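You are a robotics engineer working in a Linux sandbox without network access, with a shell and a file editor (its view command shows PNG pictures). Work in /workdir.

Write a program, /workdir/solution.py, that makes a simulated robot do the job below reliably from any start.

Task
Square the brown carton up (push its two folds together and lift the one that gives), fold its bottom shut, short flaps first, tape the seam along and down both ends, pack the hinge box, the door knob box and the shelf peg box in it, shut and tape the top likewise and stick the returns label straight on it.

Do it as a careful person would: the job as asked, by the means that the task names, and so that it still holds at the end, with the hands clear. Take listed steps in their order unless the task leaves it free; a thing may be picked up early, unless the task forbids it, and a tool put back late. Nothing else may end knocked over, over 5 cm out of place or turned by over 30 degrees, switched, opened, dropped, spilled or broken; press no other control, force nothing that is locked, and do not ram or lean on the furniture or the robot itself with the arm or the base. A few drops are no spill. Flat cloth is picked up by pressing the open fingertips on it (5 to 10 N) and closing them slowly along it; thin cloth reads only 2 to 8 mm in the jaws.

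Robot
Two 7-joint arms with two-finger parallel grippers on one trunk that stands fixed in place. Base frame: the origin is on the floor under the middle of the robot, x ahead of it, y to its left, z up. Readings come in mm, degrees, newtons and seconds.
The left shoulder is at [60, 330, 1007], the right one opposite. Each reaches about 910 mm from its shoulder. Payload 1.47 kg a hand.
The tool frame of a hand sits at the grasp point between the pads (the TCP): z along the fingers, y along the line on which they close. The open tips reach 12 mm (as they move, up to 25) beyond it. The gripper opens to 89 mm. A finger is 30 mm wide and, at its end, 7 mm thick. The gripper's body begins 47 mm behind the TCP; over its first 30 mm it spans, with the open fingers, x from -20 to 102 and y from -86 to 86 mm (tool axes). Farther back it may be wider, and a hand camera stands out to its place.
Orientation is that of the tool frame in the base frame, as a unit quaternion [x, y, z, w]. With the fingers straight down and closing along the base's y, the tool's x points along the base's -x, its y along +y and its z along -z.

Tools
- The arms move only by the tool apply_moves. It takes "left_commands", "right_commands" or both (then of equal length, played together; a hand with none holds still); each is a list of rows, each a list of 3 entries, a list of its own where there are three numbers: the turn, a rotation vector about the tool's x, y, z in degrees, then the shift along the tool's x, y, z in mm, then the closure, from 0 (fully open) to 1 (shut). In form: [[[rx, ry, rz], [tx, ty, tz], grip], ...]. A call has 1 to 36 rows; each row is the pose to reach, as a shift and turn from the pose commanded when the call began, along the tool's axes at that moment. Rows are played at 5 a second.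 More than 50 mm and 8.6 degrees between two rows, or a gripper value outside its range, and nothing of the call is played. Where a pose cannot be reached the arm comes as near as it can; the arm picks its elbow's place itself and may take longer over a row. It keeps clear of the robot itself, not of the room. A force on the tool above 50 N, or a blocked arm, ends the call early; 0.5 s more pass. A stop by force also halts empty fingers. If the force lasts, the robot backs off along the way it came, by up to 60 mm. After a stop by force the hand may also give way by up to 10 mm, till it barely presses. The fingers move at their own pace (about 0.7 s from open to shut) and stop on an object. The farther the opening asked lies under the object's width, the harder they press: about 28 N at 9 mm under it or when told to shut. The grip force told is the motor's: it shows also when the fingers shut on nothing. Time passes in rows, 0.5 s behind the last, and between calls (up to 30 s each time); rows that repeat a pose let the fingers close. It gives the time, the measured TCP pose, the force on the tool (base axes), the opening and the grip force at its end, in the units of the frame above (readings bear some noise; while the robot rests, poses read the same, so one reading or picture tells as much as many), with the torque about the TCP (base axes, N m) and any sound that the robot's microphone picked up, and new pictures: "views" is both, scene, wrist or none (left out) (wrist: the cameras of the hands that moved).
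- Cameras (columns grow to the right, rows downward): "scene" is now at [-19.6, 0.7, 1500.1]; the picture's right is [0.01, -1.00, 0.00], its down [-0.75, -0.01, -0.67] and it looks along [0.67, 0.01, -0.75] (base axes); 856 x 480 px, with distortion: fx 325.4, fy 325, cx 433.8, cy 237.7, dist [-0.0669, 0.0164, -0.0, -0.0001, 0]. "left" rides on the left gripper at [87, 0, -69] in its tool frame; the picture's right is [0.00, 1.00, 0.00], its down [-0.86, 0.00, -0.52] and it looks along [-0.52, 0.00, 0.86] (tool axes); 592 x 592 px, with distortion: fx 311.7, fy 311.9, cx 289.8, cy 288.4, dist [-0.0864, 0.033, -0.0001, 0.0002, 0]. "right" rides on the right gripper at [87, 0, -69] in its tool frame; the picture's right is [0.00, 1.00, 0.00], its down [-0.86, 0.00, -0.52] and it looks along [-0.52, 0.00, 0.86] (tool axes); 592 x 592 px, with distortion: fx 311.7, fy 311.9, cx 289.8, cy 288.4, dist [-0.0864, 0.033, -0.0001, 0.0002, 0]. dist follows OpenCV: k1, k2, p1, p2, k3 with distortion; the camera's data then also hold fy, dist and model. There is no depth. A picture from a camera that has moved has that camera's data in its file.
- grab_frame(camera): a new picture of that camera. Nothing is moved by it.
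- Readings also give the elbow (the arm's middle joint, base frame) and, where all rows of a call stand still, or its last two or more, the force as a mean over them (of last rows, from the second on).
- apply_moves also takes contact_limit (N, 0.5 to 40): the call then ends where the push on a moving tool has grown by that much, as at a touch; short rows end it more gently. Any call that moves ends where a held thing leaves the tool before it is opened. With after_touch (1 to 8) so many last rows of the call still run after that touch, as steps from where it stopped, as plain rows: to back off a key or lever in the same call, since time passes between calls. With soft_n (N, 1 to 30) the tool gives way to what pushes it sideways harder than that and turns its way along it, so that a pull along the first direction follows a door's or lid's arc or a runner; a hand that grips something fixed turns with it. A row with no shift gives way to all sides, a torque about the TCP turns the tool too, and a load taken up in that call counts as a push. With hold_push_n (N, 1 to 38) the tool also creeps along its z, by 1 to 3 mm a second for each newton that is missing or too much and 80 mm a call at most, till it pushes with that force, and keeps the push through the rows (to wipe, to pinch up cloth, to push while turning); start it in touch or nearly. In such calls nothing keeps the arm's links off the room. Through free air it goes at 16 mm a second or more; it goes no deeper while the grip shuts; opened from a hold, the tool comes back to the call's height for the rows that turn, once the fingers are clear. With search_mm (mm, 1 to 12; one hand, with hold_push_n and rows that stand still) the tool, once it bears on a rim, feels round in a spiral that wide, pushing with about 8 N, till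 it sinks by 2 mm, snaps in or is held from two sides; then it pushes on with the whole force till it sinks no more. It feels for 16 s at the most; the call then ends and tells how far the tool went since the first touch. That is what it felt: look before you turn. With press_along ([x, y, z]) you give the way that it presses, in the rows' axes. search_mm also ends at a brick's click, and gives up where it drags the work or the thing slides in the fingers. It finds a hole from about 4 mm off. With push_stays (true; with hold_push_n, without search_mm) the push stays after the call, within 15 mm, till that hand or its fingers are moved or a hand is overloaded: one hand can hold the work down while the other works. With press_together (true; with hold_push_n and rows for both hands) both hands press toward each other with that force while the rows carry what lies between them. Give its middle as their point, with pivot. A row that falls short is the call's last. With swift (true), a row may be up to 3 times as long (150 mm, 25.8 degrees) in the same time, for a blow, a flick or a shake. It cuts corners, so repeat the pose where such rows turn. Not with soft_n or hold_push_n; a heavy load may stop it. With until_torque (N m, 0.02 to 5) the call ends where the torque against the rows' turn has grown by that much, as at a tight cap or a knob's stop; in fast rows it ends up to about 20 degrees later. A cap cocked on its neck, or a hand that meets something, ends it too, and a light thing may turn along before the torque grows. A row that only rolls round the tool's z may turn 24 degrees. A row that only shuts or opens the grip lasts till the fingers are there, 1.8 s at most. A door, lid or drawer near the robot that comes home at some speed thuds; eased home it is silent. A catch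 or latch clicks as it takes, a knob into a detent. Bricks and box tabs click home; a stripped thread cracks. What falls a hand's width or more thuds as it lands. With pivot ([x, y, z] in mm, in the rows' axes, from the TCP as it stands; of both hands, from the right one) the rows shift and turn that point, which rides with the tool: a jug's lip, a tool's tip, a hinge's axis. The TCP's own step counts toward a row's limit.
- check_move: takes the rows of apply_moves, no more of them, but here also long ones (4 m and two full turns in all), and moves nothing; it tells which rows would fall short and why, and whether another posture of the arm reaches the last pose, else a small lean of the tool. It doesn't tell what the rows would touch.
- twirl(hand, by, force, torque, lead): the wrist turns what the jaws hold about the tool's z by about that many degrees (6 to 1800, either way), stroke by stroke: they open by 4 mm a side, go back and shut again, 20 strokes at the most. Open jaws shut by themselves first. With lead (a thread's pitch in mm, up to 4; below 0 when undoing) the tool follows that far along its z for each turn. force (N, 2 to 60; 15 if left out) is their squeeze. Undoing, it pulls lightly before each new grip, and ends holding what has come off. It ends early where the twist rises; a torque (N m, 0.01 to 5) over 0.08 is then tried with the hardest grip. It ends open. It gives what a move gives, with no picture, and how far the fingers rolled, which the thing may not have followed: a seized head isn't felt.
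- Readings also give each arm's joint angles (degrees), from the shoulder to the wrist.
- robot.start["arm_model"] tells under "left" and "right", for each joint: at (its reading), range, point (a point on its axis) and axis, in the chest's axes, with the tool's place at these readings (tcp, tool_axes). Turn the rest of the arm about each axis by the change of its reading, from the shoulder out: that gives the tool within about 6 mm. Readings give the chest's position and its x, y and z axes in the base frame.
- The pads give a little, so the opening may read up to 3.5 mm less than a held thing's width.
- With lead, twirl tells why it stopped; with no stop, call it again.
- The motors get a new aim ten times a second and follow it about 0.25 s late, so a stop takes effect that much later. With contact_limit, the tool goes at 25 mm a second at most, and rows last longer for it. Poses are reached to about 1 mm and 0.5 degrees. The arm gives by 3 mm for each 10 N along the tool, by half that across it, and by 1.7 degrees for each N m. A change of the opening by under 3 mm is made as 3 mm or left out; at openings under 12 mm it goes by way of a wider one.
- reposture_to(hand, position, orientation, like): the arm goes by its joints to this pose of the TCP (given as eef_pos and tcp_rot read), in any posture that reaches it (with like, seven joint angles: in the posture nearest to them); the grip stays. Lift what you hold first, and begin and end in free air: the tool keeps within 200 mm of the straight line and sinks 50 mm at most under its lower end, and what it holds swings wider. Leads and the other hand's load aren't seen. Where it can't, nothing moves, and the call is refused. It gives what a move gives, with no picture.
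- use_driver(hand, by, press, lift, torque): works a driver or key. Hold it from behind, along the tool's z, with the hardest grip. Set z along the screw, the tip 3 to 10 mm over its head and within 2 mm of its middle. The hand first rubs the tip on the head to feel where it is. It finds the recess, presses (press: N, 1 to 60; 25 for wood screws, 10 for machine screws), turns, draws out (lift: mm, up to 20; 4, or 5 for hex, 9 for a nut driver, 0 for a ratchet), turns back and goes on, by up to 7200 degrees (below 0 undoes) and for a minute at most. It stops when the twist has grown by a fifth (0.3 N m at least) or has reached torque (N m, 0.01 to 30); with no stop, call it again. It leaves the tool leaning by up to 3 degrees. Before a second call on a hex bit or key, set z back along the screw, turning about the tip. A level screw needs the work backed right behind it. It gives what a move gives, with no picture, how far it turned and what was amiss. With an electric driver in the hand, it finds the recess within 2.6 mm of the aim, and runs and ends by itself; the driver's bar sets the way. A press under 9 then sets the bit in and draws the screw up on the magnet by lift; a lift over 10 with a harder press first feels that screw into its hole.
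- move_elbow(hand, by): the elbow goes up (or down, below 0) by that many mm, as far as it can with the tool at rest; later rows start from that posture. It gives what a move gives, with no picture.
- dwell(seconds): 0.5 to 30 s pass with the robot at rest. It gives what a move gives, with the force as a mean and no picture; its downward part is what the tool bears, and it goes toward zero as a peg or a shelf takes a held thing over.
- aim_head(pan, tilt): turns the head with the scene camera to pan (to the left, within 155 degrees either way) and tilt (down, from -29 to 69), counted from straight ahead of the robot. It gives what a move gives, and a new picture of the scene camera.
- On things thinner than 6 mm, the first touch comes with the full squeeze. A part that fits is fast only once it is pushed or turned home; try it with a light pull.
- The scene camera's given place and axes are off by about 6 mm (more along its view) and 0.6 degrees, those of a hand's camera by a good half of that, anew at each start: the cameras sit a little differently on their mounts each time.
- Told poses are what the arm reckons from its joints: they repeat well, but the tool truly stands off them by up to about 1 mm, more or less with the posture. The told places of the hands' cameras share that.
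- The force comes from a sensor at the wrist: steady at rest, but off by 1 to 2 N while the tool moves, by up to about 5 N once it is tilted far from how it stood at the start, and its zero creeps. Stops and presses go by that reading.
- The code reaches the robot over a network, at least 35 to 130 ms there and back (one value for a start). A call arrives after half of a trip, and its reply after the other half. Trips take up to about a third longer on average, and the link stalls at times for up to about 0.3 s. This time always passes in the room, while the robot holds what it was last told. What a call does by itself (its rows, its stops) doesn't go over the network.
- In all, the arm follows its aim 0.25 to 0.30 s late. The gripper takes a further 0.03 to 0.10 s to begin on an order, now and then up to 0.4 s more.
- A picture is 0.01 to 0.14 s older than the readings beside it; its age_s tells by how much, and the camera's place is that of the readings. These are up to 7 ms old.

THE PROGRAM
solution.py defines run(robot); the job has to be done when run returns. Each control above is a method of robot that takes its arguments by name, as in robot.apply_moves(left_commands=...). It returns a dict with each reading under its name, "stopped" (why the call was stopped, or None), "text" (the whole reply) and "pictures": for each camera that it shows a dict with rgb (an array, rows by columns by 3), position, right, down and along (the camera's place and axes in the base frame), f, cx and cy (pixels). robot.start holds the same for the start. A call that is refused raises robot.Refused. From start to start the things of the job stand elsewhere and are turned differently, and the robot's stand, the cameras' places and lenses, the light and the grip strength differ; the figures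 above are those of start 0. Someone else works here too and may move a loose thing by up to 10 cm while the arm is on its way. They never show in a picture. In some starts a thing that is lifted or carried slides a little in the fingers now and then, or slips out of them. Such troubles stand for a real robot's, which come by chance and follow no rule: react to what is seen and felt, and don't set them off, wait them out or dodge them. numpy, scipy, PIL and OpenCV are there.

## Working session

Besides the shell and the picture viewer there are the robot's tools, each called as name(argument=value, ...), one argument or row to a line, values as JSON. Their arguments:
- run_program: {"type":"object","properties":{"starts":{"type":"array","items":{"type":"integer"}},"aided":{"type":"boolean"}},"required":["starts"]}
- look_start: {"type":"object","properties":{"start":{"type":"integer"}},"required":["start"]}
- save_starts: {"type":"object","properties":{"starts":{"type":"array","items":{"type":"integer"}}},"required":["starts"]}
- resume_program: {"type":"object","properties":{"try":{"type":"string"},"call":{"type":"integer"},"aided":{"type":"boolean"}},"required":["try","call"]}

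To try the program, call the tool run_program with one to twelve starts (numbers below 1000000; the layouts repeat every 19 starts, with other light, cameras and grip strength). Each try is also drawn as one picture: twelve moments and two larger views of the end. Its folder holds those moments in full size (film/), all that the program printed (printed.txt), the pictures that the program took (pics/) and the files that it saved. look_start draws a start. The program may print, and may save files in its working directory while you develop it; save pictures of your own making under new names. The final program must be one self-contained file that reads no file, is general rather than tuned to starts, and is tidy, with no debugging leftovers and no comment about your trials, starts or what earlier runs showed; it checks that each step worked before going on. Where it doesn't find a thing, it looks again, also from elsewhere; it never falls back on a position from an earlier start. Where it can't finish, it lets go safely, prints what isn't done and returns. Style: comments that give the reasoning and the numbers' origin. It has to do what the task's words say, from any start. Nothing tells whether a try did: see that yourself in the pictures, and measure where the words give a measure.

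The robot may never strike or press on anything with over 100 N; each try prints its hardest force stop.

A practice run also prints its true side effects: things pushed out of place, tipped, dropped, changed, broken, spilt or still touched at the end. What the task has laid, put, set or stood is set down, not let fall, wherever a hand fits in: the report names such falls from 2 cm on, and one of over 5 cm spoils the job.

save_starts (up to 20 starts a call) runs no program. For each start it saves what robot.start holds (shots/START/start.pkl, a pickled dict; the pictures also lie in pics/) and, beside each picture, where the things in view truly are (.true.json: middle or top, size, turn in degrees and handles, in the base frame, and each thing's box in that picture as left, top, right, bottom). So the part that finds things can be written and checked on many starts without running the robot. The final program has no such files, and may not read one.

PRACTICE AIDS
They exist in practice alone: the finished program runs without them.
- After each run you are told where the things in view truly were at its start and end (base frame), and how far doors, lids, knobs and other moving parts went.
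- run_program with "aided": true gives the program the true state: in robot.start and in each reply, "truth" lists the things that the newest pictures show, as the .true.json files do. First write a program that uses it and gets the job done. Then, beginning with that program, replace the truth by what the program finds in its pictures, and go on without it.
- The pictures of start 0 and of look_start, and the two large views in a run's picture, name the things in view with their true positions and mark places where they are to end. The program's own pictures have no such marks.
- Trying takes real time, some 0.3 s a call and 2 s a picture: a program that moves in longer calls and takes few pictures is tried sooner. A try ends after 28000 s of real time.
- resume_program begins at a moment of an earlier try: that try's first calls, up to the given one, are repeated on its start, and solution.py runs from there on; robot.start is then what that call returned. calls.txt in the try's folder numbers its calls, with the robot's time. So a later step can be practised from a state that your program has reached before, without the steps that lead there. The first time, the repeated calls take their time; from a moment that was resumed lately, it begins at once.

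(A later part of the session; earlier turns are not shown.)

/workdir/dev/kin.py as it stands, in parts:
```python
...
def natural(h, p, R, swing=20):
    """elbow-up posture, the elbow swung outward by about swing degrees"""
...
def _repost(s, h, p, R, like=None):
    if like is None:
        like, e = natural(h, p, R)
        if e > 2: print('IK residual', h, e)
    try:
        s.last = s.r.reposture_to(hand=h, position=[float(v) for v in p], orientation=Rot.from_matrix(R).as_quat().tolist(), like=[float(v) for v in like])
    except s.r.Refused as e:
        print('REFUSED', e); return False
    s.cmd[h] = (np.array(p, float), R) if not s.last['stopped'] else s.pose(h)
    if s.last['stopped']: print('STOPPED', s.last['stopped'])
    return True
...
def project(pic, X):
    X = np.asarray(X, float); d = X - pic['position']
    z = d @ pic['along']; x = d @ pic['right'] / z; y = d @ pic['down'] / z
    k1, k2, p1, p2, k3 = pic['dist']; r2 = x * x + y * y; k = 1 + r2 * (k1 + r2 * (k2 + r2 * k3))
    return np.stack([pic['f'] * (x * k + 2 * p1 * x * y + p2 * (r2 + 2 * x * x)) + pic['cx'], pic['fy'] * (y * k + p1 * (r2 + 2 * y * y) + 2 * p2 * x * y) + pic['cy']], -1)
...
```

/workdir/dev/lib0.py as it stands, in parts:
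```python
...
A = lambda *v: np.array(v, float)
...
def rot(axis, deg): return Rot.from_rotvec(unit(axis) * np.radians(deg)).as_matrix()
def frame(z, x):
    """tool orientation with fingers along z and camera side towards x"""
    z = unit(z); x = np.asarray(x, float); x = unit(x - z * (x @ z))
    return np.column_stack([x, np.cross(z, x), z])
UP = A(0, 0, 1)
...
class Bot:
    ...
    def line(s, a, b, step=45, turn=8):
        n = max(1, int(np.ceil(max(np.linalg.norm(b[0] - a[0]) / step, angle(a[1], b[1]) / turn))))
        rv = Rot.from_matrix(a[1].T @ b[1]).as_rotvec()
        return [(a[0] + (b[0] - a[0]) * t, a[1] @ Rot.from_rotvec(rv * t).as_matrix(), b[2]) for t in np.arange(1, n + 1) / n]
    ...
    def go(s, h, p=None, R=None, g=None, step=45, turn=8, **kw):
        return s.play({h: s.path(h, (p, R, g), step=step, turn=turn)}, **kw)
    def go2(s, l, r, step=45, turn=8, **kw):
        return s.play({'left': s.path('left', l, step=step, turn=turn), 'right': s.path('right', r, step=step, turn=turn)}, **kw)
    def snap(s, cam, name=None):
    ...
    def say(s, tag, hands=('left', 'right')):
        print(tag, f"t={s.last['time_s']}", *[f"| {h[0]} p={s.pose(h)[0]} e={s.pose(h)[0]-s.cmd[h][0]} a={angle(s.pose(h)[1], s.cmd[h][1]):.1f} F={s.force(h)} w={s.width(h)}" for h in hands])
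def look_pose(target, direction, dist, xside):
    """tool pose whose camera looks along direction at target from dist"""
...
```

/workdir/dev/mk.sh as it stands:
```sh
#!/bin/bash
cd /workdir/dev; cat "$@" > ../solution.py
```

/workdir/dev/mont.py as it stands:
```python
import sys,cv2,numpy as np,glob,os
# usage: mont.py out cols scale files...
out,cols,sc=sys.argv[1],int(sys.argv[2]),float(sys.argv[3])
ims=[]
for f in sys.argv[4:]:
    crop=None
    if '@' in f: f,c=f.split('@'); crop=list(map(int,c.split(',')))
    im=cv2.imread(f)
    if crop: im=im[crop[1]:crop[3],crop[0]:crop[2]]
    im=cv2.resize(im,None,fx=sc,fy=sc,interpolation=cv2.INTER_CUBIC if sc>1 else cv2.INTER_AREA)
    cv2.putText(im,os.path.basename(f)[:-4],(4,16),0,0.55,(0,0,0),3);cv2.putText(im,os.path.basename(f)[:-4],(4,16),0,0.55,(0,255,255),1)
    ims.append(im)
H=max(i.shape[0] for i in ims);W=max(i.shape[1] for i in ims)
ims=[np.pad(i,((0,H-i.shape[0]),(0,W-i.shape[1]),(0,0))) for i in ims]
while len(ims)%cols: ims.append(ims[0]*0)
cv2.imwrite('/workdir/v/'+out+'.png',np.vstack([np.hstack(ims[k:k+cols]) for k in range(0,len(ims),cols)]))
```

View /workdir/v/a.png

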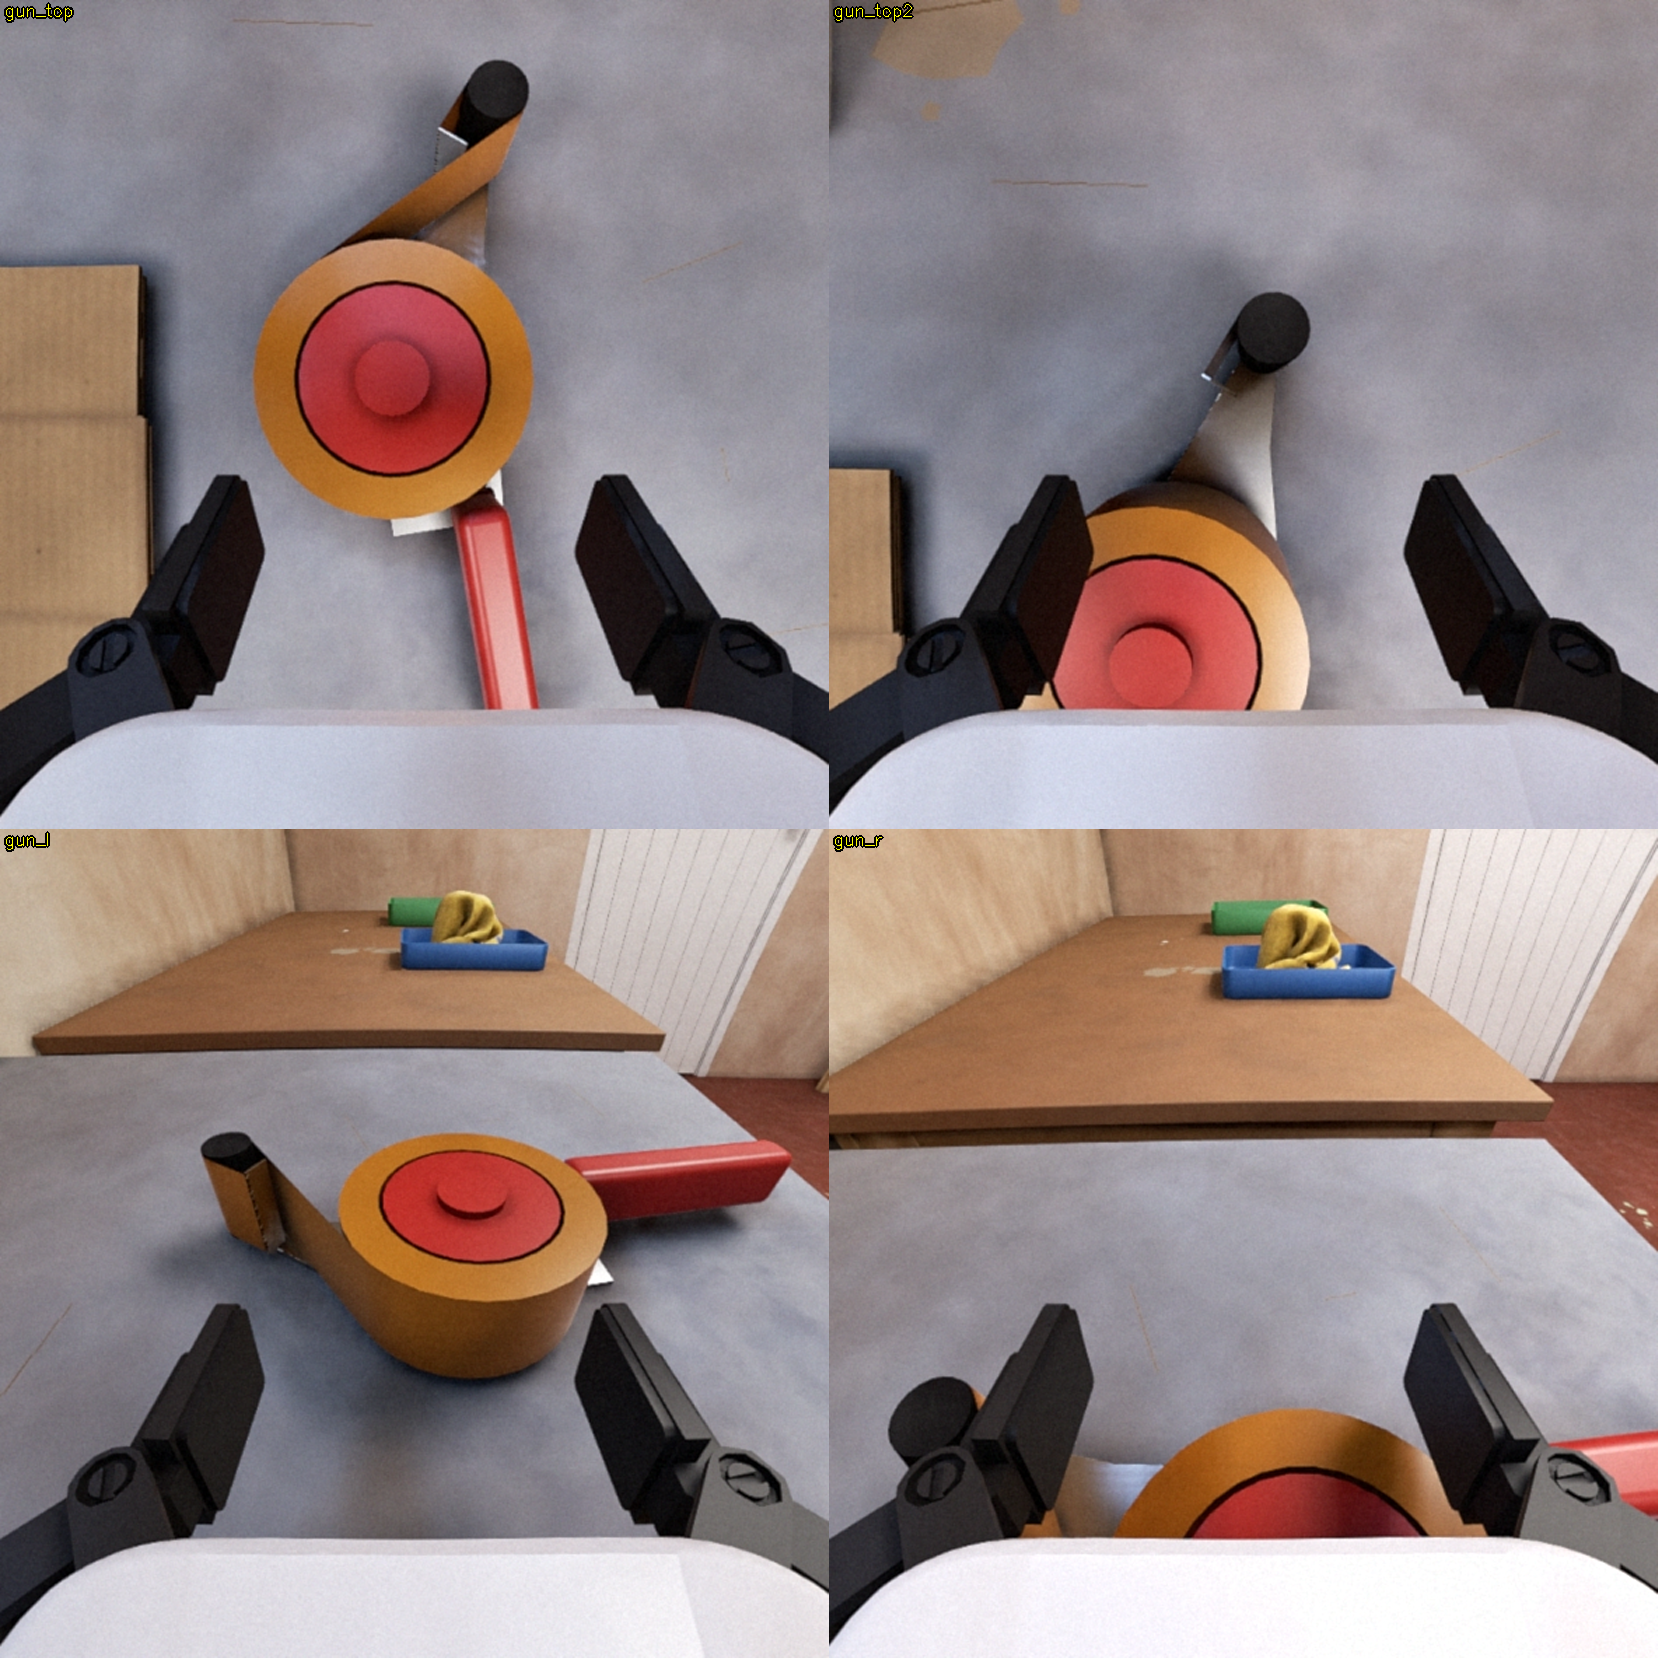

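View /workdir/v/b.png

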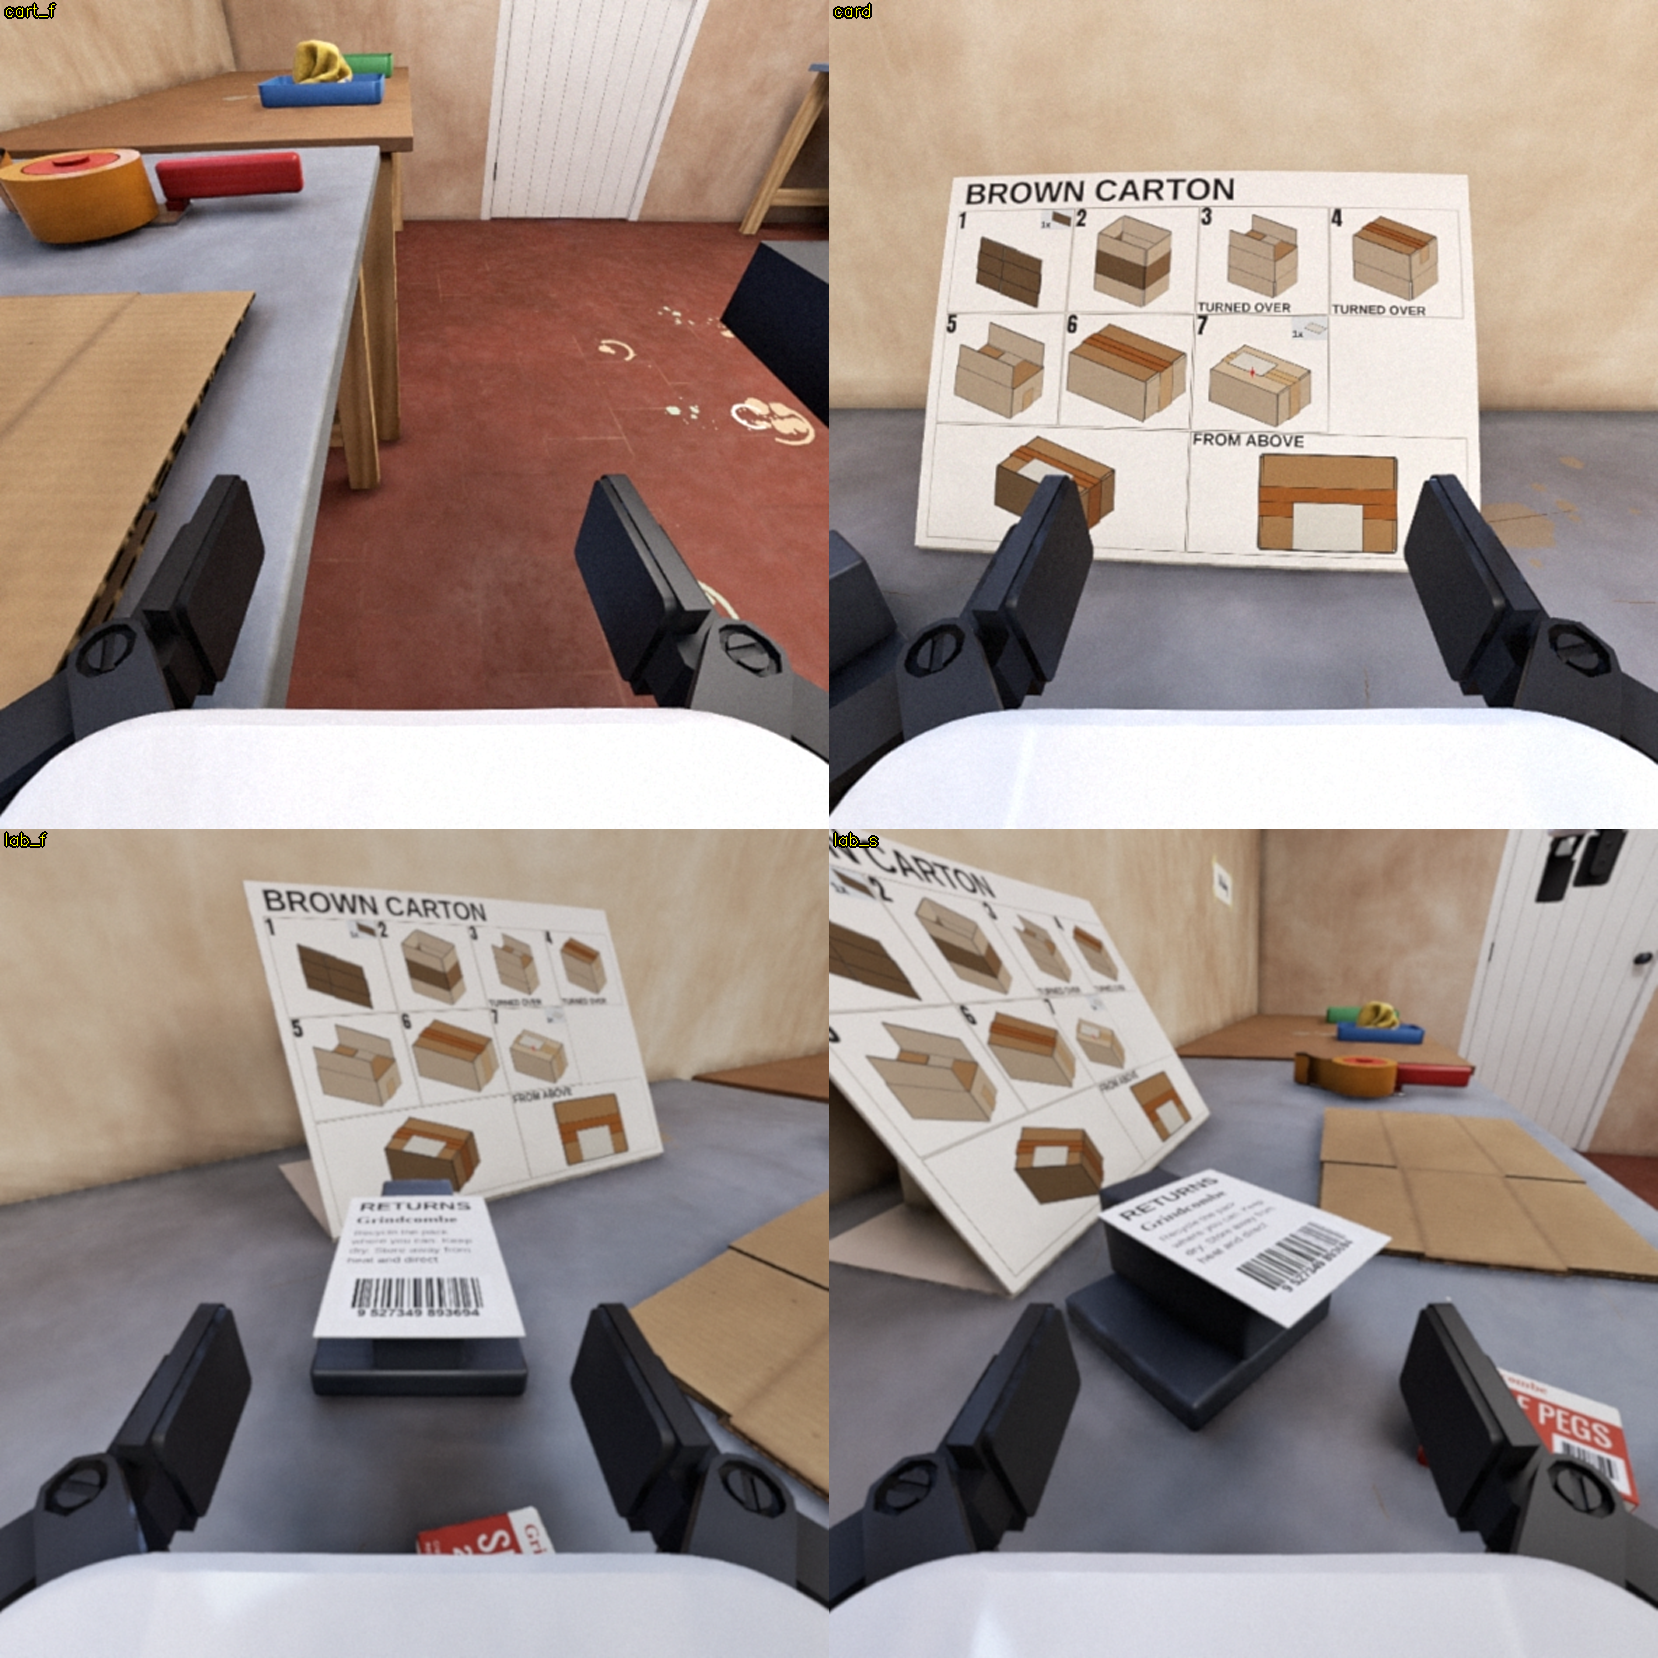

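```bash
cd /workdir/dev && sed -i "s/print('REFUSED', e); return False/print('REFUSED', e); raise/" kin.py && cat >> kin.py <<'EOF'
def show(b, tag='', cam='scene', name=None):
    b.snap(cam, name)
    out = []
    for t in b.truth or []:
        n = t['name']
        if n == 'brown carton': out.append(f"carton {t['centre']} yaw {t['yaw']} tilt {t['tilt']}")
        elif 'now' in t: out.append(f"{n[13:].replace(' flap','').replace('bottom','b').replace('top','t')}={t['now']}")
        elif 'gun' in n: out.append(f"gun {t['centre']} {t['yaw']} {t['tilt']}")
    print(tag, f'[{b.n}]', '; '.join(out))
FW = frame(-UP, A(1, 0, 0))
EOF
cat > e2.py <<'EOF'
def run(robot):
    b = Bot(robot)
    b.go2((A(450, 250, 1050),), (A(500, -300, 1000),))
    b.repost('right', A(520, -200, 950), FW)
    p, R = look_pose(A(520, -200, 1020), A(0, -1, -0.02), 330, UP)
    b.repost('left', p, R); print(b.q('left'))
    b.snap('left', 'grip_side_open')
    b.go('right', g=1); b.go('right', g=1); b.snap('left', 'grip_side_shut')
    b.go('right', R=rot(UP, 90) @ FW); b.snap('left', 'grip_front_shut'); b.say('x'); print(b.q('right'))
    b.go('right', g=0); b.go('right', g=0); b.snap('left', 'grip_front_open')
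    b.go('right', g=.5); b.go('right', g=.5); b.snap('left', 'grip_front_half'); b.say('half')
    b.go('right', A(629, -455, 800), FW)
    for g in (0, .25, .5, .75, 1):
        b.go('right', A(790, -420, 800), FW, g) if 0 else None
        b.go('right', A(470 if 0 else 520, -470, 760), FW, g); b.go('right')
        b.go('right', A(520, -470, 725), step=4, contact_limit=3); b.say(f'touch {g}', ['right'])
        b.go('right', A(520, -470, 760))
EOF
./mk.sh lib0.py kin.py e2.py
```

```text
(no output)
```

run_program(
  starts=[0],
  aided=true,
)

```text
start 0: the program crashed; ended at 7 s after 3 calls; force stops 0; side effects: none; picture: runs/005_start0/film.png
truly, at the start (base frame, mm): brown carton middle [629.0, -155.0, 722.0], turned -90.0 degrees; hinge box middle [530.0, 106.0, 738.0], turned -142.0 degrees; brown carton inside top [584.0, -155.0, 798.0], turned -90.0 degrees; door knob box middle [532.0, 223.0, 739.0], turned 119.0 degrees; shelf peg box middle [667.0, 103.0, 735.0], turned 161.0 degrees; returns label middle [791.0, 58.0, 795.0], turned -121.0 degrees; brown carton back bottom flap middle [539.0, -305.0, 731.0], turned to 0.0 degrees (shut 90.0, open 0.0); brown carton front bottom flap middle [540.0, -155.0, 722.0], turned to 0.0 degrees (shut 90.0, open 0.0); brown carton left bottom flap middle [544.0, -120.0, 728.0], turned to 0.0 degrees (shut 90.0, open 0.0); brown carton back wall middle [628.0, -305.0, 731.0], turned to 178.0 degrees (shut 90.0, open 0.0); brown carton left wall middle [629.0, -120.0, 728.0], turned to 2.0 degrees (shut 90.0, open 0.0)
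truly, at the end (base frame, mm): brown carton middle [629.0, -155.0, 722.0], turned -90.0 degrees; hinge box middle [530.0, 106.0, 738.0], turned -142.0 degrees; brown carton inside top [584.0, -155.0, 798.0], turned -90.0 degrees; door knob box middle [532.0, 223.0, 739.0], turned 119.0 degrees; shelf peg box middle [667.0, 103.0, 735.0], turned 161.0 degrees; returns label middle [791.0, 58.0, 795.0], turned -121.0 degrees; brown carton front bottom flap middle [540.0, -155.0, 722.0], turned to 0.0 degrees (shut 90.0, open 0.0); brown carton left bottom flap middle [544.0, -120.0, 728.0], turned to 0.0 degrees (shut 90.0, open 0.0); brown carton back bottom flap middle [539.0, -305.0, 731.0], turned to 0.0 degrees (shut 90.0, open 0.0); brown carton left wall middle [629.0, -120.0, 728.0], turned to 2.0 degrees (shut 90.0, open 0.0); brown carton back wall middle [628.0, -305.0, 731.0], turned to 178.0 degrees (shut 90.0, open 0.0); brown carton left top flap middle [714.0, -120.0, 728.0], turned to 0.0 degrees (shut 90.0, open 0.0); brown carton front top flap middle [717.0, -155.0, 722.0], turned to 0.0 degrees (shut 90.0, open 0.0); brown carton back top flap middle [717.0, -305.0, 731.0], turned to 0.0 degrees (shut 90.0, open 0.0); label feeder middle [813.0, 45.0, 757.0], turned -121.0 degrees; red tape gun middle [662.0, -556.0, 749.0], turned 10.0 degrees
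truly, parts that move: brown carton back bottom flap turns from 90 (shut) to 0 (open) degrees: 0 at the start, 0 to 0 on the way, 0 at the end; brown carton front bottom flap turns from 90 (shut) to 0 (open) degrees: 0 at the start, 0 to 0 on the way, 0 at the end; brown carton left bottom flap turns from 90 (shut) to 0 (open) degrees: 0 at the start, 0 to 0 on the way, 0 at the end; brown carton back wall turns from 90 (shut) to 0 (open) degrees: 178 at the start, 178 to 178 on the way, 178 at the end; brown carton left wall turns from 90 (shut) to 0 (open) degrees: 2 at the start, 2 to 2 on the way, 2 at the end; brown carton back top flap turns from 90 (shut) to 0 (open) degrees: 0 at the start, 0 to 0 on the way, 0 at the end; brown carton front top flap turns from 90 (shut) to 0 (open) degrees: 0 at the start, 0 to 0 on the way, 0 at the end; brown carton left top flap turns from 90 (shut) to 0 (open) degrees: 0 at the start, 0 to 0 on the way, 0 at the end
REFUSED it found no way there; nothing moved
Traceback (most recent call last):
  File "solution.py", line 162, in run
    b.repost('left', p, R); print(b.q('left'))
    ~~~~~~~~^^^^^^^^^^^^^^
  File "solution.py", line 128, in _repost
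    s.last = s.r.reposture_to(hand=h, position=[float(v) for v in p], orientation=Rot.from_matrix(R).as_quat().tolist(), like=[float(v) for v in like])
             ~~~~~~~~~~~~~~~~^^^^^^^^^^^^^^^^^^^^^^^^^^^^^^^^^^^^^^^^^^^^^^^^^^^^^^^^^^^^^^^^^^^^^^^^^^^^^^^^^^^^^^^^^^^^^^^^^^^^^^^^^^^^^^^^^^^^^^^^^^
Refused: it found no way there; nothing moved
```

```bash
cd /workdir/dev && python3 -c "
exec(open('lib0.py').read());exec(open('kin.py').read())
for xs in (A(1,0,0),A(-1,0,0)):
    p, R = look_pose(A(520, -200, 1020), A(0, -1, -0.02), 330, xs)
    print(p,R[:,2],natural('left',p,R))
"; sed -i "s/A(0, -1, -0.02), 330, UP)/A(0, -1, -0.02), 330, A(-1, 0, 0))/" e2.py; ./mk.sh lib0.py kin.py e2.py
```

```text
[ 481.6   25.8 1024.5] [ 0.5 -0.9 -0. ] (array([ -5.1, -10.7,  27.7, 149. , 136.8,  60.3, -60.2]), np.float64(0.005846417263513535))
[ 558.4   25.8 1024.5] [-0.5 -0.9 -0. ] (array([ -7.7,  45.9,  21.6,  77.5,  63.9, 102. , 149.5]), np.float64(0.012749559232888317))
```

run_program(
  starts=[0],
  aided=true,
)

```text
start 0: the program ran to its end; ended at 53 s after 36 calls; force stops 0; side effects: none; picture: runs/006_start0/film.png
truly, at the start (base frame, mm): brown carton middle [629.0, -155.0, 722.0], turned -90.0 degrees; hinge box middle [530.0, 106.0, 738.0], turned -142.0 degrees; brown carton inside top [584.0, -155.0, 798.0], turned -90.0 degrees; door knob box middle [532.0, 223.0, 739.0], turned 119.0 degrees; shelf peg box middle [667.0, 103.0, 735.0], turned 161.0 degrees; returns label middle [791.0, 58.0, 795.0], turned -121.0 degrees; brown carton back bottom flap middle [539.0, -305.0, 731.0], turned to 0.0 degrees (shut 90.0, open 0.0); brown carton front bottom flap middle [540.0, -155.0, 722.0], turned to 0.0 degrees (shut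 90.0, open 0.0); brown carton left bottom flap middle [544.0, -120.0, 728.0], turned to 0.0 degrees (shut 90.0, open 0.0); brown carton back wall middle [628.0, -305.0, 731.0], turned to 178.0 degrees (shut 90.0, open 0.0); brown carton left wall middle [629.0, -120.0, 728.0], turned to 2.0 degrees (shut 90.0, open 0.0)
truly, at the end (base frame, mm): hinge box middle [530.0, 106.0, 738.0], turned -142.0 degrees; brown carton inside top [584.0, -155.0, 799.0], turned -90.0 degrees; door knob box middle [532.0, 223.0, 739.0], turned 119.0 degrees; shelf peg box middle [667.0, 103.0, 735.0], turned 161.0 degrees; returns label middle [791.0, 58.0, 795.0], turned -121.0 degrees; brown carton right bottom flap middle [543.0, -340.0, 724.0], turned to 0.0 degrees (shut 90.0, open 0.0); brown carton back bottom flap middle [539.0, -305.0, 731.0], turned to 0.0 degrees (shut 90.0, open 0.0); brown carton right wall middle [628.0, -340.0, 724.0], turned to 2.0 degrees (shut 90.0, open 0.0); red tape gun middle [662.0, -556.0, 749.0], turned 10.0 degrees; brown carton back wall middle [628.0, -305.0, 731.0], turned to 178.0 degrees (shut 90.0, open 0.0); brown carton back top flap middle [717.0, -305.0, 731.0], turned to 0.0 degrees (shut 90.0, open 0.0); brown carton front bottom flap middle [540.0, -155.0, 722.0], turned to 0.0 degrees (shut 90.0, open 0.0); brown carton left bottom flap middle [544.0, -120.0, 728.0], turned to 0.0 degrees (shut 90.0, open 0.0); brown carton left wall middle [629.0, -120.0, 728.0], turned to 2.0 degrees (shut 90.0, open 0.0); brown carton left top flap middle [714.0, -120.0, 728.0], turned to 0.0 degrees (shut 90.0, open 0.0); brown carton front top flap middle [717.0, -155.0, 722.0], turned to -0.0 degrees (shut 90.0, open 0.0)
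truly, parts that move: brown carton back bottom flap turns from 90 (shut) to 0 (open) degrees: 0 at the start, 0 to 0 on the way, 0 at the end; brown carton front bottom flap turns from 90 (shut) to 0 (open) degrees: 0 at the start, 0 to 0 on the way, 0 at the end; brown carton left bottom flap turns from 90 (shut) to 0 (open) degrees: 0 at the start, 0 to 0 on the way, 0 at the end; brown carton back wall turns from 90 (shut) to 0 (open) degrees: 178 at the start, 178 to 178 on the way, 178 at the end; brown carton left wall turns from 90 (shut) to 0 (open) degrees: 2 at the start, 2 to 2 on the way, 2 at the end; brown carton back top flap turns from 90 (shut) to 0 (open) degrees: 0 at the start, 0 to 0 on the way, 0 at the end; brown carton front top flap turns from 90 (shut) to 0 (open) degrees: 0 at the start, 0 to 0 on the way, -0 at the end; brown carton left top flap turns from 90 (shut) to 0 (open) degrees: 0 at the start, 0 to 0 on the way, 0 at the end
[ -6.5  45.6  19.7  77.5  65.1 102.9 149.1]
x t=20.1 | l p=[ 558.1   25.8 1024.4] e=[-0.3  0.  -0.1] a=0.1 F=[-0.2  0.   0.6] w=88.8 | r p=[ 520.1 -200.6  949.7] e=[ 0.1 -0.6 -0.3] a=0.3 F=[ 0.4 -0.1 -0.1] w=0.0
[ -6.9   2.8  22.9 116.9  -1.2  60.6 -73.6]
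half t=24.8 | l p=[ 558.    25.8 1024.5] e=[-0.4  0.  -0. ] a=0.1 F=[-0.3  0.   0.7] w=88.8 | r p=[ 520.1 -200.4  949.9] e=[ 0.1 -0.4 -0.1] a=0.2 F=[ 0.2 -0.2  0. ] w=44.4
STOPPED stopped in row 9 (right hand): the force on the tool changed by as much as was asked; the commanded pose now lies on the row's line, as far along as the tool got
touch 0 t=32.6 | r p=[ 520.4 -470.2  733.2] e=[0. 0. 0.] a=0.0 F=[-0.3  0.6  1.2] w=88.8
STOPPED stopped in row 7 (right hand): the force on the tool changed by as much as was asked; the commanded pose now lies on the row's line, as far along as the tool got
touch 0.25 t=37.8 | r p=[ 519.8 -470.   740.5] e=[0. 0. 0.] a=0.0 F=[0.2 0.3 0.8] w=66.9
STOPPED stopped in row 6 (right hand): the force on the tool changed by as much as was asked; the commanded pose now lies on the row's line, as far along as the tool got
touch 0.5 t=42.6 | r p=[ 519.5 -470.2  744.8] e=[0. 0. 0.] a=0.0 F=[-0.2  0.4  1.5] w=44.1
STOPPED stopped in row 6 (right hand): the force on the tool changed by as much as was asked; the commanded pose now lies on the row's line, as far along as the tool got
touch 0.75 t=47.4 | r p=[ 519.9 -469.3  746.3] e=[0. 0. 0.] a=0.0 F=[0.  0.  0.7] w=21.9
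STOPPED stopped in row 6 (right hand): the force on the tool changed by as much as was asked; the commanded pose now lies on the row's line, as far along as the tool got
touch 1 t=51.7 | r p=[ 520.6 -470.3  745.6] e=[0. 0. 0.] a=0.0 F=[0.1 0.  0.2] w=0.0
```

```bash
cd /workdir/runs/006_start0; cat > ../../dev/gripview.py <<'EOF'
exec(open('/workdir/dev/lib0.py').read());exec(open('/workdir/dev/kin.py').read())
ims=[]
for n in ['grip_side_open','grip_side_shut','grip_front_open','grip_front_half','grip_front_shut']:
    pic,_=pickle.load(open(n+'.pkl','rb'))
    s=2.0
    xs=np.arange(-130,130,1/s); zs=np.arange(230,-40,-1/s)
    X,Z=np.meshgrid(xs,zs)
    P=np.stack([520+X,-200.4+0*X,950+Z],-1)
    uv=project(pic,P).astype(np.float32)
    im=cv2.remap(pic['rgb'],uv[...,0],uv[...,1],cv2.INTER_CUBIC)[:,:,::-1].copy()
    for x in range(-120,130,20):
        cv2.line(im,(int((x+130)*s),0),(int((x+130)*s),im.shape[0]),(0,255,0) if x==0 else (200,200,0),1); cv2.putText(im,str(x),(int((x+130)*s)-10,im.shape[0]-3),0,.35,(0,0,255))
    for z in range(-20,230,20):
        cv2.line(im,(0,int((230-z)*s)),(im.shape[1],int((230-z)*s)),(0,255,0) if z==0 else (200,200,0),1); cv2.putText(im,str(z),(0,int((230-z)*s)),0,.4,(0,0,255))
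    ims.append(im)
ims.append(ims[0]*0)
cv2.imwrite('/workdir/v/a.png',np.vstack([np.hstack(ims[:3]),np.hstack(ims[3:])]))
EOF
python3 ../../dev/gripview.py
```

```text
(no output)
```

View /workdir/v/a.png

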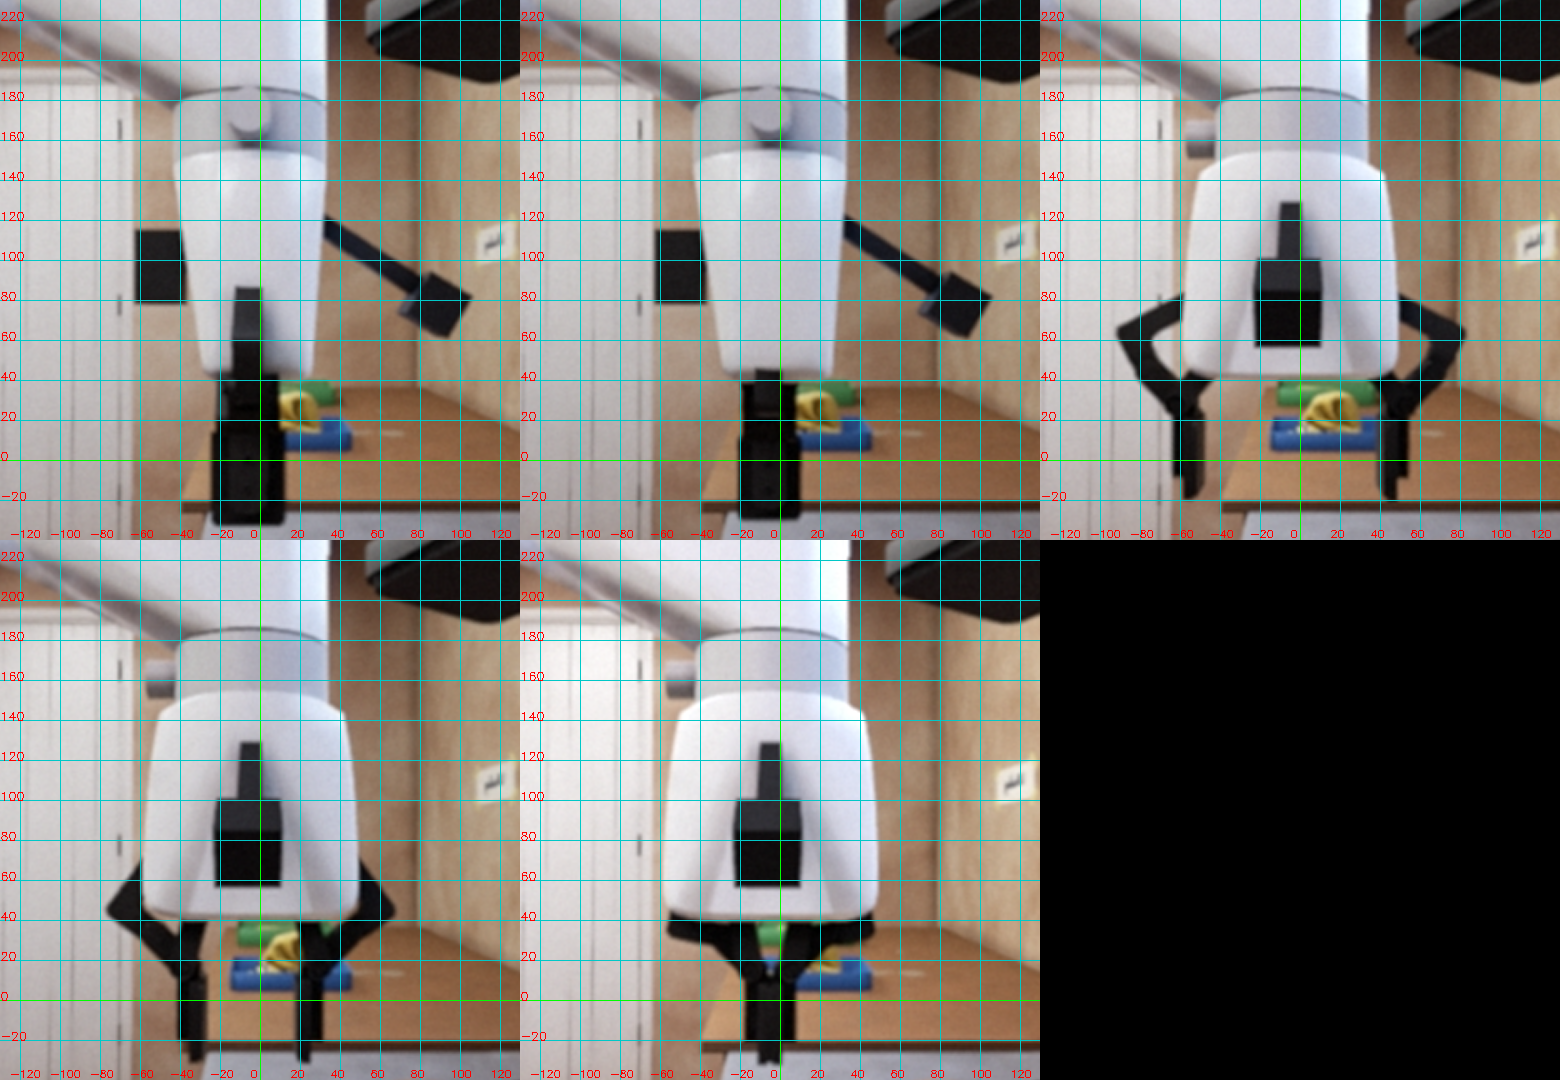

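```bash
cd /workdir/dev && cat > e3.py <<'EOF'
def tip(p, R, L=25.5): return np.asarray(p, float) - L * R[:, 2]
def run(robot):
    b = Bot(robot)
    b.go2((A(500, 100, 1000), None, 1), (A(550, -400, 1000), None, 1))
    RR = frame(A(0, np.sin(.6), -np.cos(.6)), A(1, 0, 0))
    RL = frame(A(0, -np.sin(.2), -np.cos(.2)), A(1, 0, 0))
    b.repost('right', A(600, -450, 900), RR); b.repost('left', A(600, -20, 900), RL)
    print(b.q('left'), b.q('right'))
    b.go2((tip(A(629, -30, 780), RL),), (tip(A(629, -430, 780), RR),))
    b.go2((tip(A(629, -30, 722.5), RL),), (tip(A(629, -430, 725), RR),), step=15); b.say('down')
    b.go('left', tip(A(629, -37, 722.5), RL), step=3); b.say('left in')
    b.go('right', tip(A(629, -400, 725), RR), step=3, contact_limit=4); b.say('right in'); show(b)
    p0 = b.cmd['right'][0]
    for th in (5, 10, 20, 35, 50, 65, 80, 90):
        t = np.radians(th)
        r = 150 if th < 30 else 130
        off = 6 + (0 if th > 30 else 0)
        p = p0 + A(0, 150 * (1 - np.cos(t)), 150 * np.sin(t)) 
        if th >= 50: p = tip(A(629, -265 - 130 * np.cos(t) - 7 * np.sin(t), 723 + 130 * np.sin(t) - 7 * np.cos(t)), RR)
        b.go('right', p, step=8); b.say(f'th {th}'); show(b)
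    b.go('right', b.cmd['right'][0] + A(0, -100, 0), step=8); b.say('rel'); show(b)
    robot.dwell(seconds=10); show(b)
EOF
./mk.sh lib0.py kin.py e3.py
```

```text
(no output)
```

run_program(
  starts=[0],
  aided=true,
)

```text
start 0: the program ran to its end; ended at 46 s after 28 calls; force stops 0; side effects: none; picture: runs/007_start0/film.png
truly, at the start (base frame, mm): brown carton middle [629.0, -155.0, 722.0], turned -90.0 degrees; hinge box middle [530.0, 106.0, 738.0], turned -142.0 degrees; brown carton inside top [584.0, -155.0, 798.0], turned -90.0 degrees; door knob box middle [532.0, 223.0, 739.0], turned 119.0 degrees; shelf peg box middle [667.0, 103.0, 735.0], turned 161.0 degrees; returns label middle [791.0, 58.0, 795.0], turned -121.0 degrees; brown carton back bottom flap middle [539.0, -305.0, 731.0], turned to 0.0 degrees (shut 90.0, open 0.0); brown carton front bottom flap middle [540.0, -155.0, 722.0], turned to 0.0 degrees (shut 90.0, open 0.0); brown carton left bottom flap middle [544.0, -120.0, 728.0], turned to 0.0 degrees (shut 90.0, open 0.0); brown carton back wall middle [628.0, -305.0, 731.0], turned to 178.0 degrees (shut 90.0, open 0.0); brown carton left wall middle [629.0, -120.0, 728.0], turned to 2.0 degrees (shut 90.0, open 0.0)
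truly, at the end (base frame, mm): brown carton middle [629.0, -151.0, 722.0], turned -90.0 degrees; hinge box middle [530.0, 106.0, 738.0], turned -142.0 degrees; brown carton inside top [584.0, -151.0, 798.0], turned -90.0 degrees; door knob box middle [532.0, 223.0, 739.0], turned 119.0 degrees; shelf peg box middle [667.0, 103.0, 735.0], turned 161.0 degrees; returns label middle [791.0, 58.0, 795.0], turned -121.0 degrees; brown carton left wall middle [629.0, -116.0, 728.0], turned to 2.0 degrees (shut 90.0, open 0.0); brown carton left top flap middle [714.0, -116.0, 728.0], turned to 0.0 degrees (shut 90.0, open 0.0); brown carton left bottom flap middle [544.0, -116.0, 728.0], turned to 0.0 degrees (shut 90.0, open 0.0); brown carton front top flap middle [718.0, -151.0, 722.0], turned to 0.0 degrees (shut 90.0, open 0.0); brown carton front bottom flap middle [540.0, -151.0, 722.0], turned to 0.0 degrees (shut 90.0, open 0.0); brown carton right wall middle [629.0, -336.0, 724.0], turned to 2.0 degrees (shut 90.0, open 0.0); brown carton back wall middle [629.0, -301.0, 731.0], turned to 178.0 degrees (shut 90.0, open 0.0); brown carton right bottom flap middle [544.0, -336.0, 724.0], turned to -0.0 degrees (shut 90.0, open 0.0); brown carton right top flap middle [714.0, -336.0, 724.0], turned to -0.0 degrees (shut 90.0, open 0.0); brown carton back bottom flap middle [540.0, -301.0, 731.0], turned to 0.0 degrees (shut 90.0, open 0.0)
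truly, parts that move: brown carton back bottom flap turns from 90 (shut) to 0 (open) degrees: 0 at the start, 0 to 0 on the way, 0 at the end; brown carton front bottom flap turns from 90 (shut) to 0 (open) degrees: 0 at the start, 0 to 0 on the way, 0 at the end; brown carton left bottom flap turns from 90 (shut) to 0 (open) degrees: 0 at the start, 0 to 0 on the way, 0 at the end; brown carton back wall turns from 90 (shut) to 0 (open) degrees: 178 at the start, 178 to 178 on the way, 178 at the end; brown carton left wall turns from 90 (shut) to 0 (open) degrees: 2 at the start, 2 to 2 on the way, 2 at the end; brown carton back top flap turns from 90 (shut) to 0 (open) degrees: 0 at the start, 0 to 0 on the way, 0 at the end; brown carton front top flap turns from 90 (shut) to 0 (open) degrees: 0 at the start, 0 to 0 on the way, 0 at the end; brown carton left top flap turns from 90 (shut) to 0 (open) degrees: 0 at the start, 0 to 0 on the way, 0 at the end
6  796.9] e=[-1.3 -0.2 -2.2] a=0.0 F=[ 0.   0.1 -0.2] w=0.0
 [4] carton [629.0, -151.0, 722.0] yaw -90.0 tilt 0; left wall=2.0; left t=0.0; left b=0.0; back wall=178.0; right b=-0.0; front t=0.0; front b=0.0; back b=0.0; back t=0.0; gun [663.0, -570.0, 749.0] 4.0 0
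th 35 t=24.9 | l p=[629.8 -30.3 747.4] e=[ 0.8  1.6 -0.1] a=0.2 F=[-0.2  0.2  0. ] w=0.0 | r p=[ 628.8 -401.8  831.5] e=[-1.1 -0.5 -2.3] a=0.0 F=[-0.1 -0.1  0.1] w=0.0
 [5] carton [629.0, -151.0, 722.0] yaw -90.0 tilt 0; left wall=2.0; left t=0.0; left b=0.0; back wall=178.0; right b=-0.0; front t=0.0; front b=0.0; back b=0.0; back t=0.0; gun [663.0, -570.0, 749.0] 4.0 0
th 50 t=26.7 | l p=[629.8 -30.3 747.3] e=[ 0.8  1.6 -0.2] a=0.2 F=[-0.2  0.2 -0.1] w=0.0 | r p=[ 628.1 -369.1  837.8] e=[-0.9 -0.8 -1.3] a=0.0 F=[-0.1  0.3  0. ] w=0.0
 [6] carton [629.0, -151.0, 722.0] yaw -90.0 tilt 0; left wall=2.0; left t=0.0; left b=0.0; back wall=178.0; right b=-0.0; front t=0.0; front b=0.0; back b=0.0; back t=0.0
th 65 t=28.5 | l p=[629.8 -30.3 747.3] e=[ 0.8  1.6 -0.2] a=0.2 F=[-0.1  0.1  0. ] w=0.0 | r p=[ 627.8 -341.8  857.9] e=[-1.2 -1.1 -1. ] a=0.2 F=[0.1 0.  0. ] w=0.0
 [7] carton [629.0, -151.0, 722.0] yaw -90.0 tilt 0; left wall=2.0; left t=0.0; left b=0.0; back wall=178.0; front t=0.0; front b=0.0; right b=-0.0; back b=0.0; back t=0.0
th 80 t=30.3 | l p=[629.8 -30.3 747.3] e=[ 0.8  1.6 -0.2] a=0.2 F=[-0.1  0.2 -0.1] w=0.0 | r p=[ 627.6 -310.5  869.9] e=[-1.4 -1.6 -1. ] a=0.1 F=[0.1 0.  0.1] w=0.0
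 [8] carton [629.0, -151.0, 722.0] yaw -90.0 tilt 0; left wall=2.0; left t=0.0; left b=0.0; back wall=178.0; front t=0.0; front b=0.0; back b=0.0; back t=0.0; right b=-0.0
th 90 t=31.7 | l p=[629.8 -30.4 747.4] e=[ 0.8  1.5 -0.1] a=0.2 F=[-0.2  0.2 -0.2] w=0.0 | r p=[ 627.6 -287.9  873.4] e=[-1.4 -1.5 -0.6] a=0.1 F=[0.1 0.1 0. ] w=0.0
 [9] carton [629.0, -151.0, 722.0] yaw -90.0 tilt 0; left wall=2.0; left t=0.0; left b=0.0; back wall=178.0; front t=0.0; front b=0.0; back b=0.0; back t=0.0; right b=-0.0
rel t=35.1 | l p=[629.8 -30.3 747.4] e=[ 0.8  1.6 -0.1] a=0.2 F=[-0.2  0.1 -0.3] w=0.0 | r p=[ 628.2 -388.4  872.4] e=[-0.8 -2.  -1.6] a=0.1 F=[0.  0.1 0.3] w=0.0
 [10] carton [629.0, -151.0, 722.0] yaw -90.0 tilt 0; left wall=2.0; left t=0.0; left b=0.0; front t=0.0; front b=0.0; back wall=178.0; right b=-0.0; back b=0.0; back t=0.0
 [11] carton [629.0, -151.0, 722.0] yaw -90.0 tilt 0; left wall=2.0; left t=0.0; left b=0.0; front t=0.0; front b=0.0; back wall=178.0; right b=-0.0; back b=0.0; back t=0.0
```

```bash
cd /workdir/runs/007_start0; head -12 printed.txt; python3 ../../dev/mont.py a 2 2.5 001_scene.png@380,130,700,330 003_scene.png@380,130,700,330
```

```text
[17.8 33.9 16.  84.6  1.  56.7 30.3] [-39.1  30.9  18.3  91.   23.2  74.5 -31.4]
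down t=14.9 | l p=[629.3 -25.2 747.9] e=[ 0.3 -0.3  0.4] a=0.1 F=[-0.9  0.   0.1] w=0.0 | r p=[ 629.9 -443.8  747.4] e=[0.9 0.6 1.4] a=0.2 F=[0.1 0.1 0.1] w=0.0
left in t=16.2 | l p=[629.4 -32.4 747.7] e=[ 0.4 -0.5  0.2] a=0.1 F=[ 0.   0.1 -0.2] w=0.0 | r p=[ 629.8 -444.   747.3] e=[0.8 0.4 1.3] a=0.2 F=[0.2 0.2 0.2] w=0.0
STOPPED stopped in row 8 (right hand): the force on the tool changed by as much as was asked; the commanded pose now lies on the row's line, as far along as the tool got
right in t=18.4 | l p=[629.9 -29.9 747.6] e=[0.9 2.  0.1] a=0.2 F=[0.1 1.5 0.1] w=0.0 | r p=[ 629.9 -428.4  747.8] e=[0. 0. 0.] a=0.0 F=[ 0.3 -0.6  0.1] w=0.0
 [1] carton [629.0, -150.0, 722.0] yaw -90.0 tilt 0; left wall=2.0; left t=0.0; left b=0.0; right b=-0.0; back wall=178.0; gun [663.0, -570.0, 749.0] 4.0 0; front t=0.0; front b=0.0; back t=0.0; back b=0.0
th 5 t=20.3 | l p=[629.8 -30.3 747.3] e=[ 0.8  1.6 -0.2] a=0.2 F=[-0.1  0.2  0. ] w=0.0 | r p=[ 628.6 -428.9  759.3] e=[-1.3 -1.1 -1.6] a=0.2 F=[0.2 0.2 0. ] w=0.0
 [2] carton [629.0, -151.0, 722.0] yaw -90.0 tilt 0; left wall=2.0; left t=0.0; left b=0.0; right b=-0.0; back wall=178.0; gun [663.0, -570.0, 749.0] 4.0 0; front t=0.0; front b=0.0; back b=0.0; back t=0.0
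th 10 t=21.6 | l p=[629.8 -30.3 747.4] e=[ 0.8  1.6 -0.1] a=0.2 F=[-0.1  0.  -0.1] w=0.0 | r p=[ 628.8 -427.5  771.6] e=[-1.1 -1.4 -2.2] a=0.0 F=[ 0.2 -0.2 -0.4] w=0.0
 [3] carton [629.0, -151.0, 722.0] yaw -90.0 tilt 0; left wall=2.0; left t=0.0; left b=0.0; back wall=178.0; right b=-0.0; front t=0.0; gun [663.0, -570.0, 749.0] 4.0 0; front b=0.0; back b=0.0; back t=0.0
th 20 t=23.1 | l p=[629.8 -30.3 747.3] e=[ 0.8  1.6 -0.2] a=0.2 F=[-0.2  0.1 -0.1] w=0.0 | r p=[ 628.6 -419.6  796.9] e=[-1.3 -0.2 -2.2] a=0.0 F=[ 0.   0.1 -0.2] w=0.0
 [4] carton [629.0, -151.0, 722.0] yaw -90.0 tilt 0; left wall=2.0; left t=0.0; left b=0.0; back wall=178.0; right b=-0.0; front t=0.0; front b=0.0; back b=0.0; back t=0.0; gun [663.0, -570.0, 749.0] 4.0 0
```

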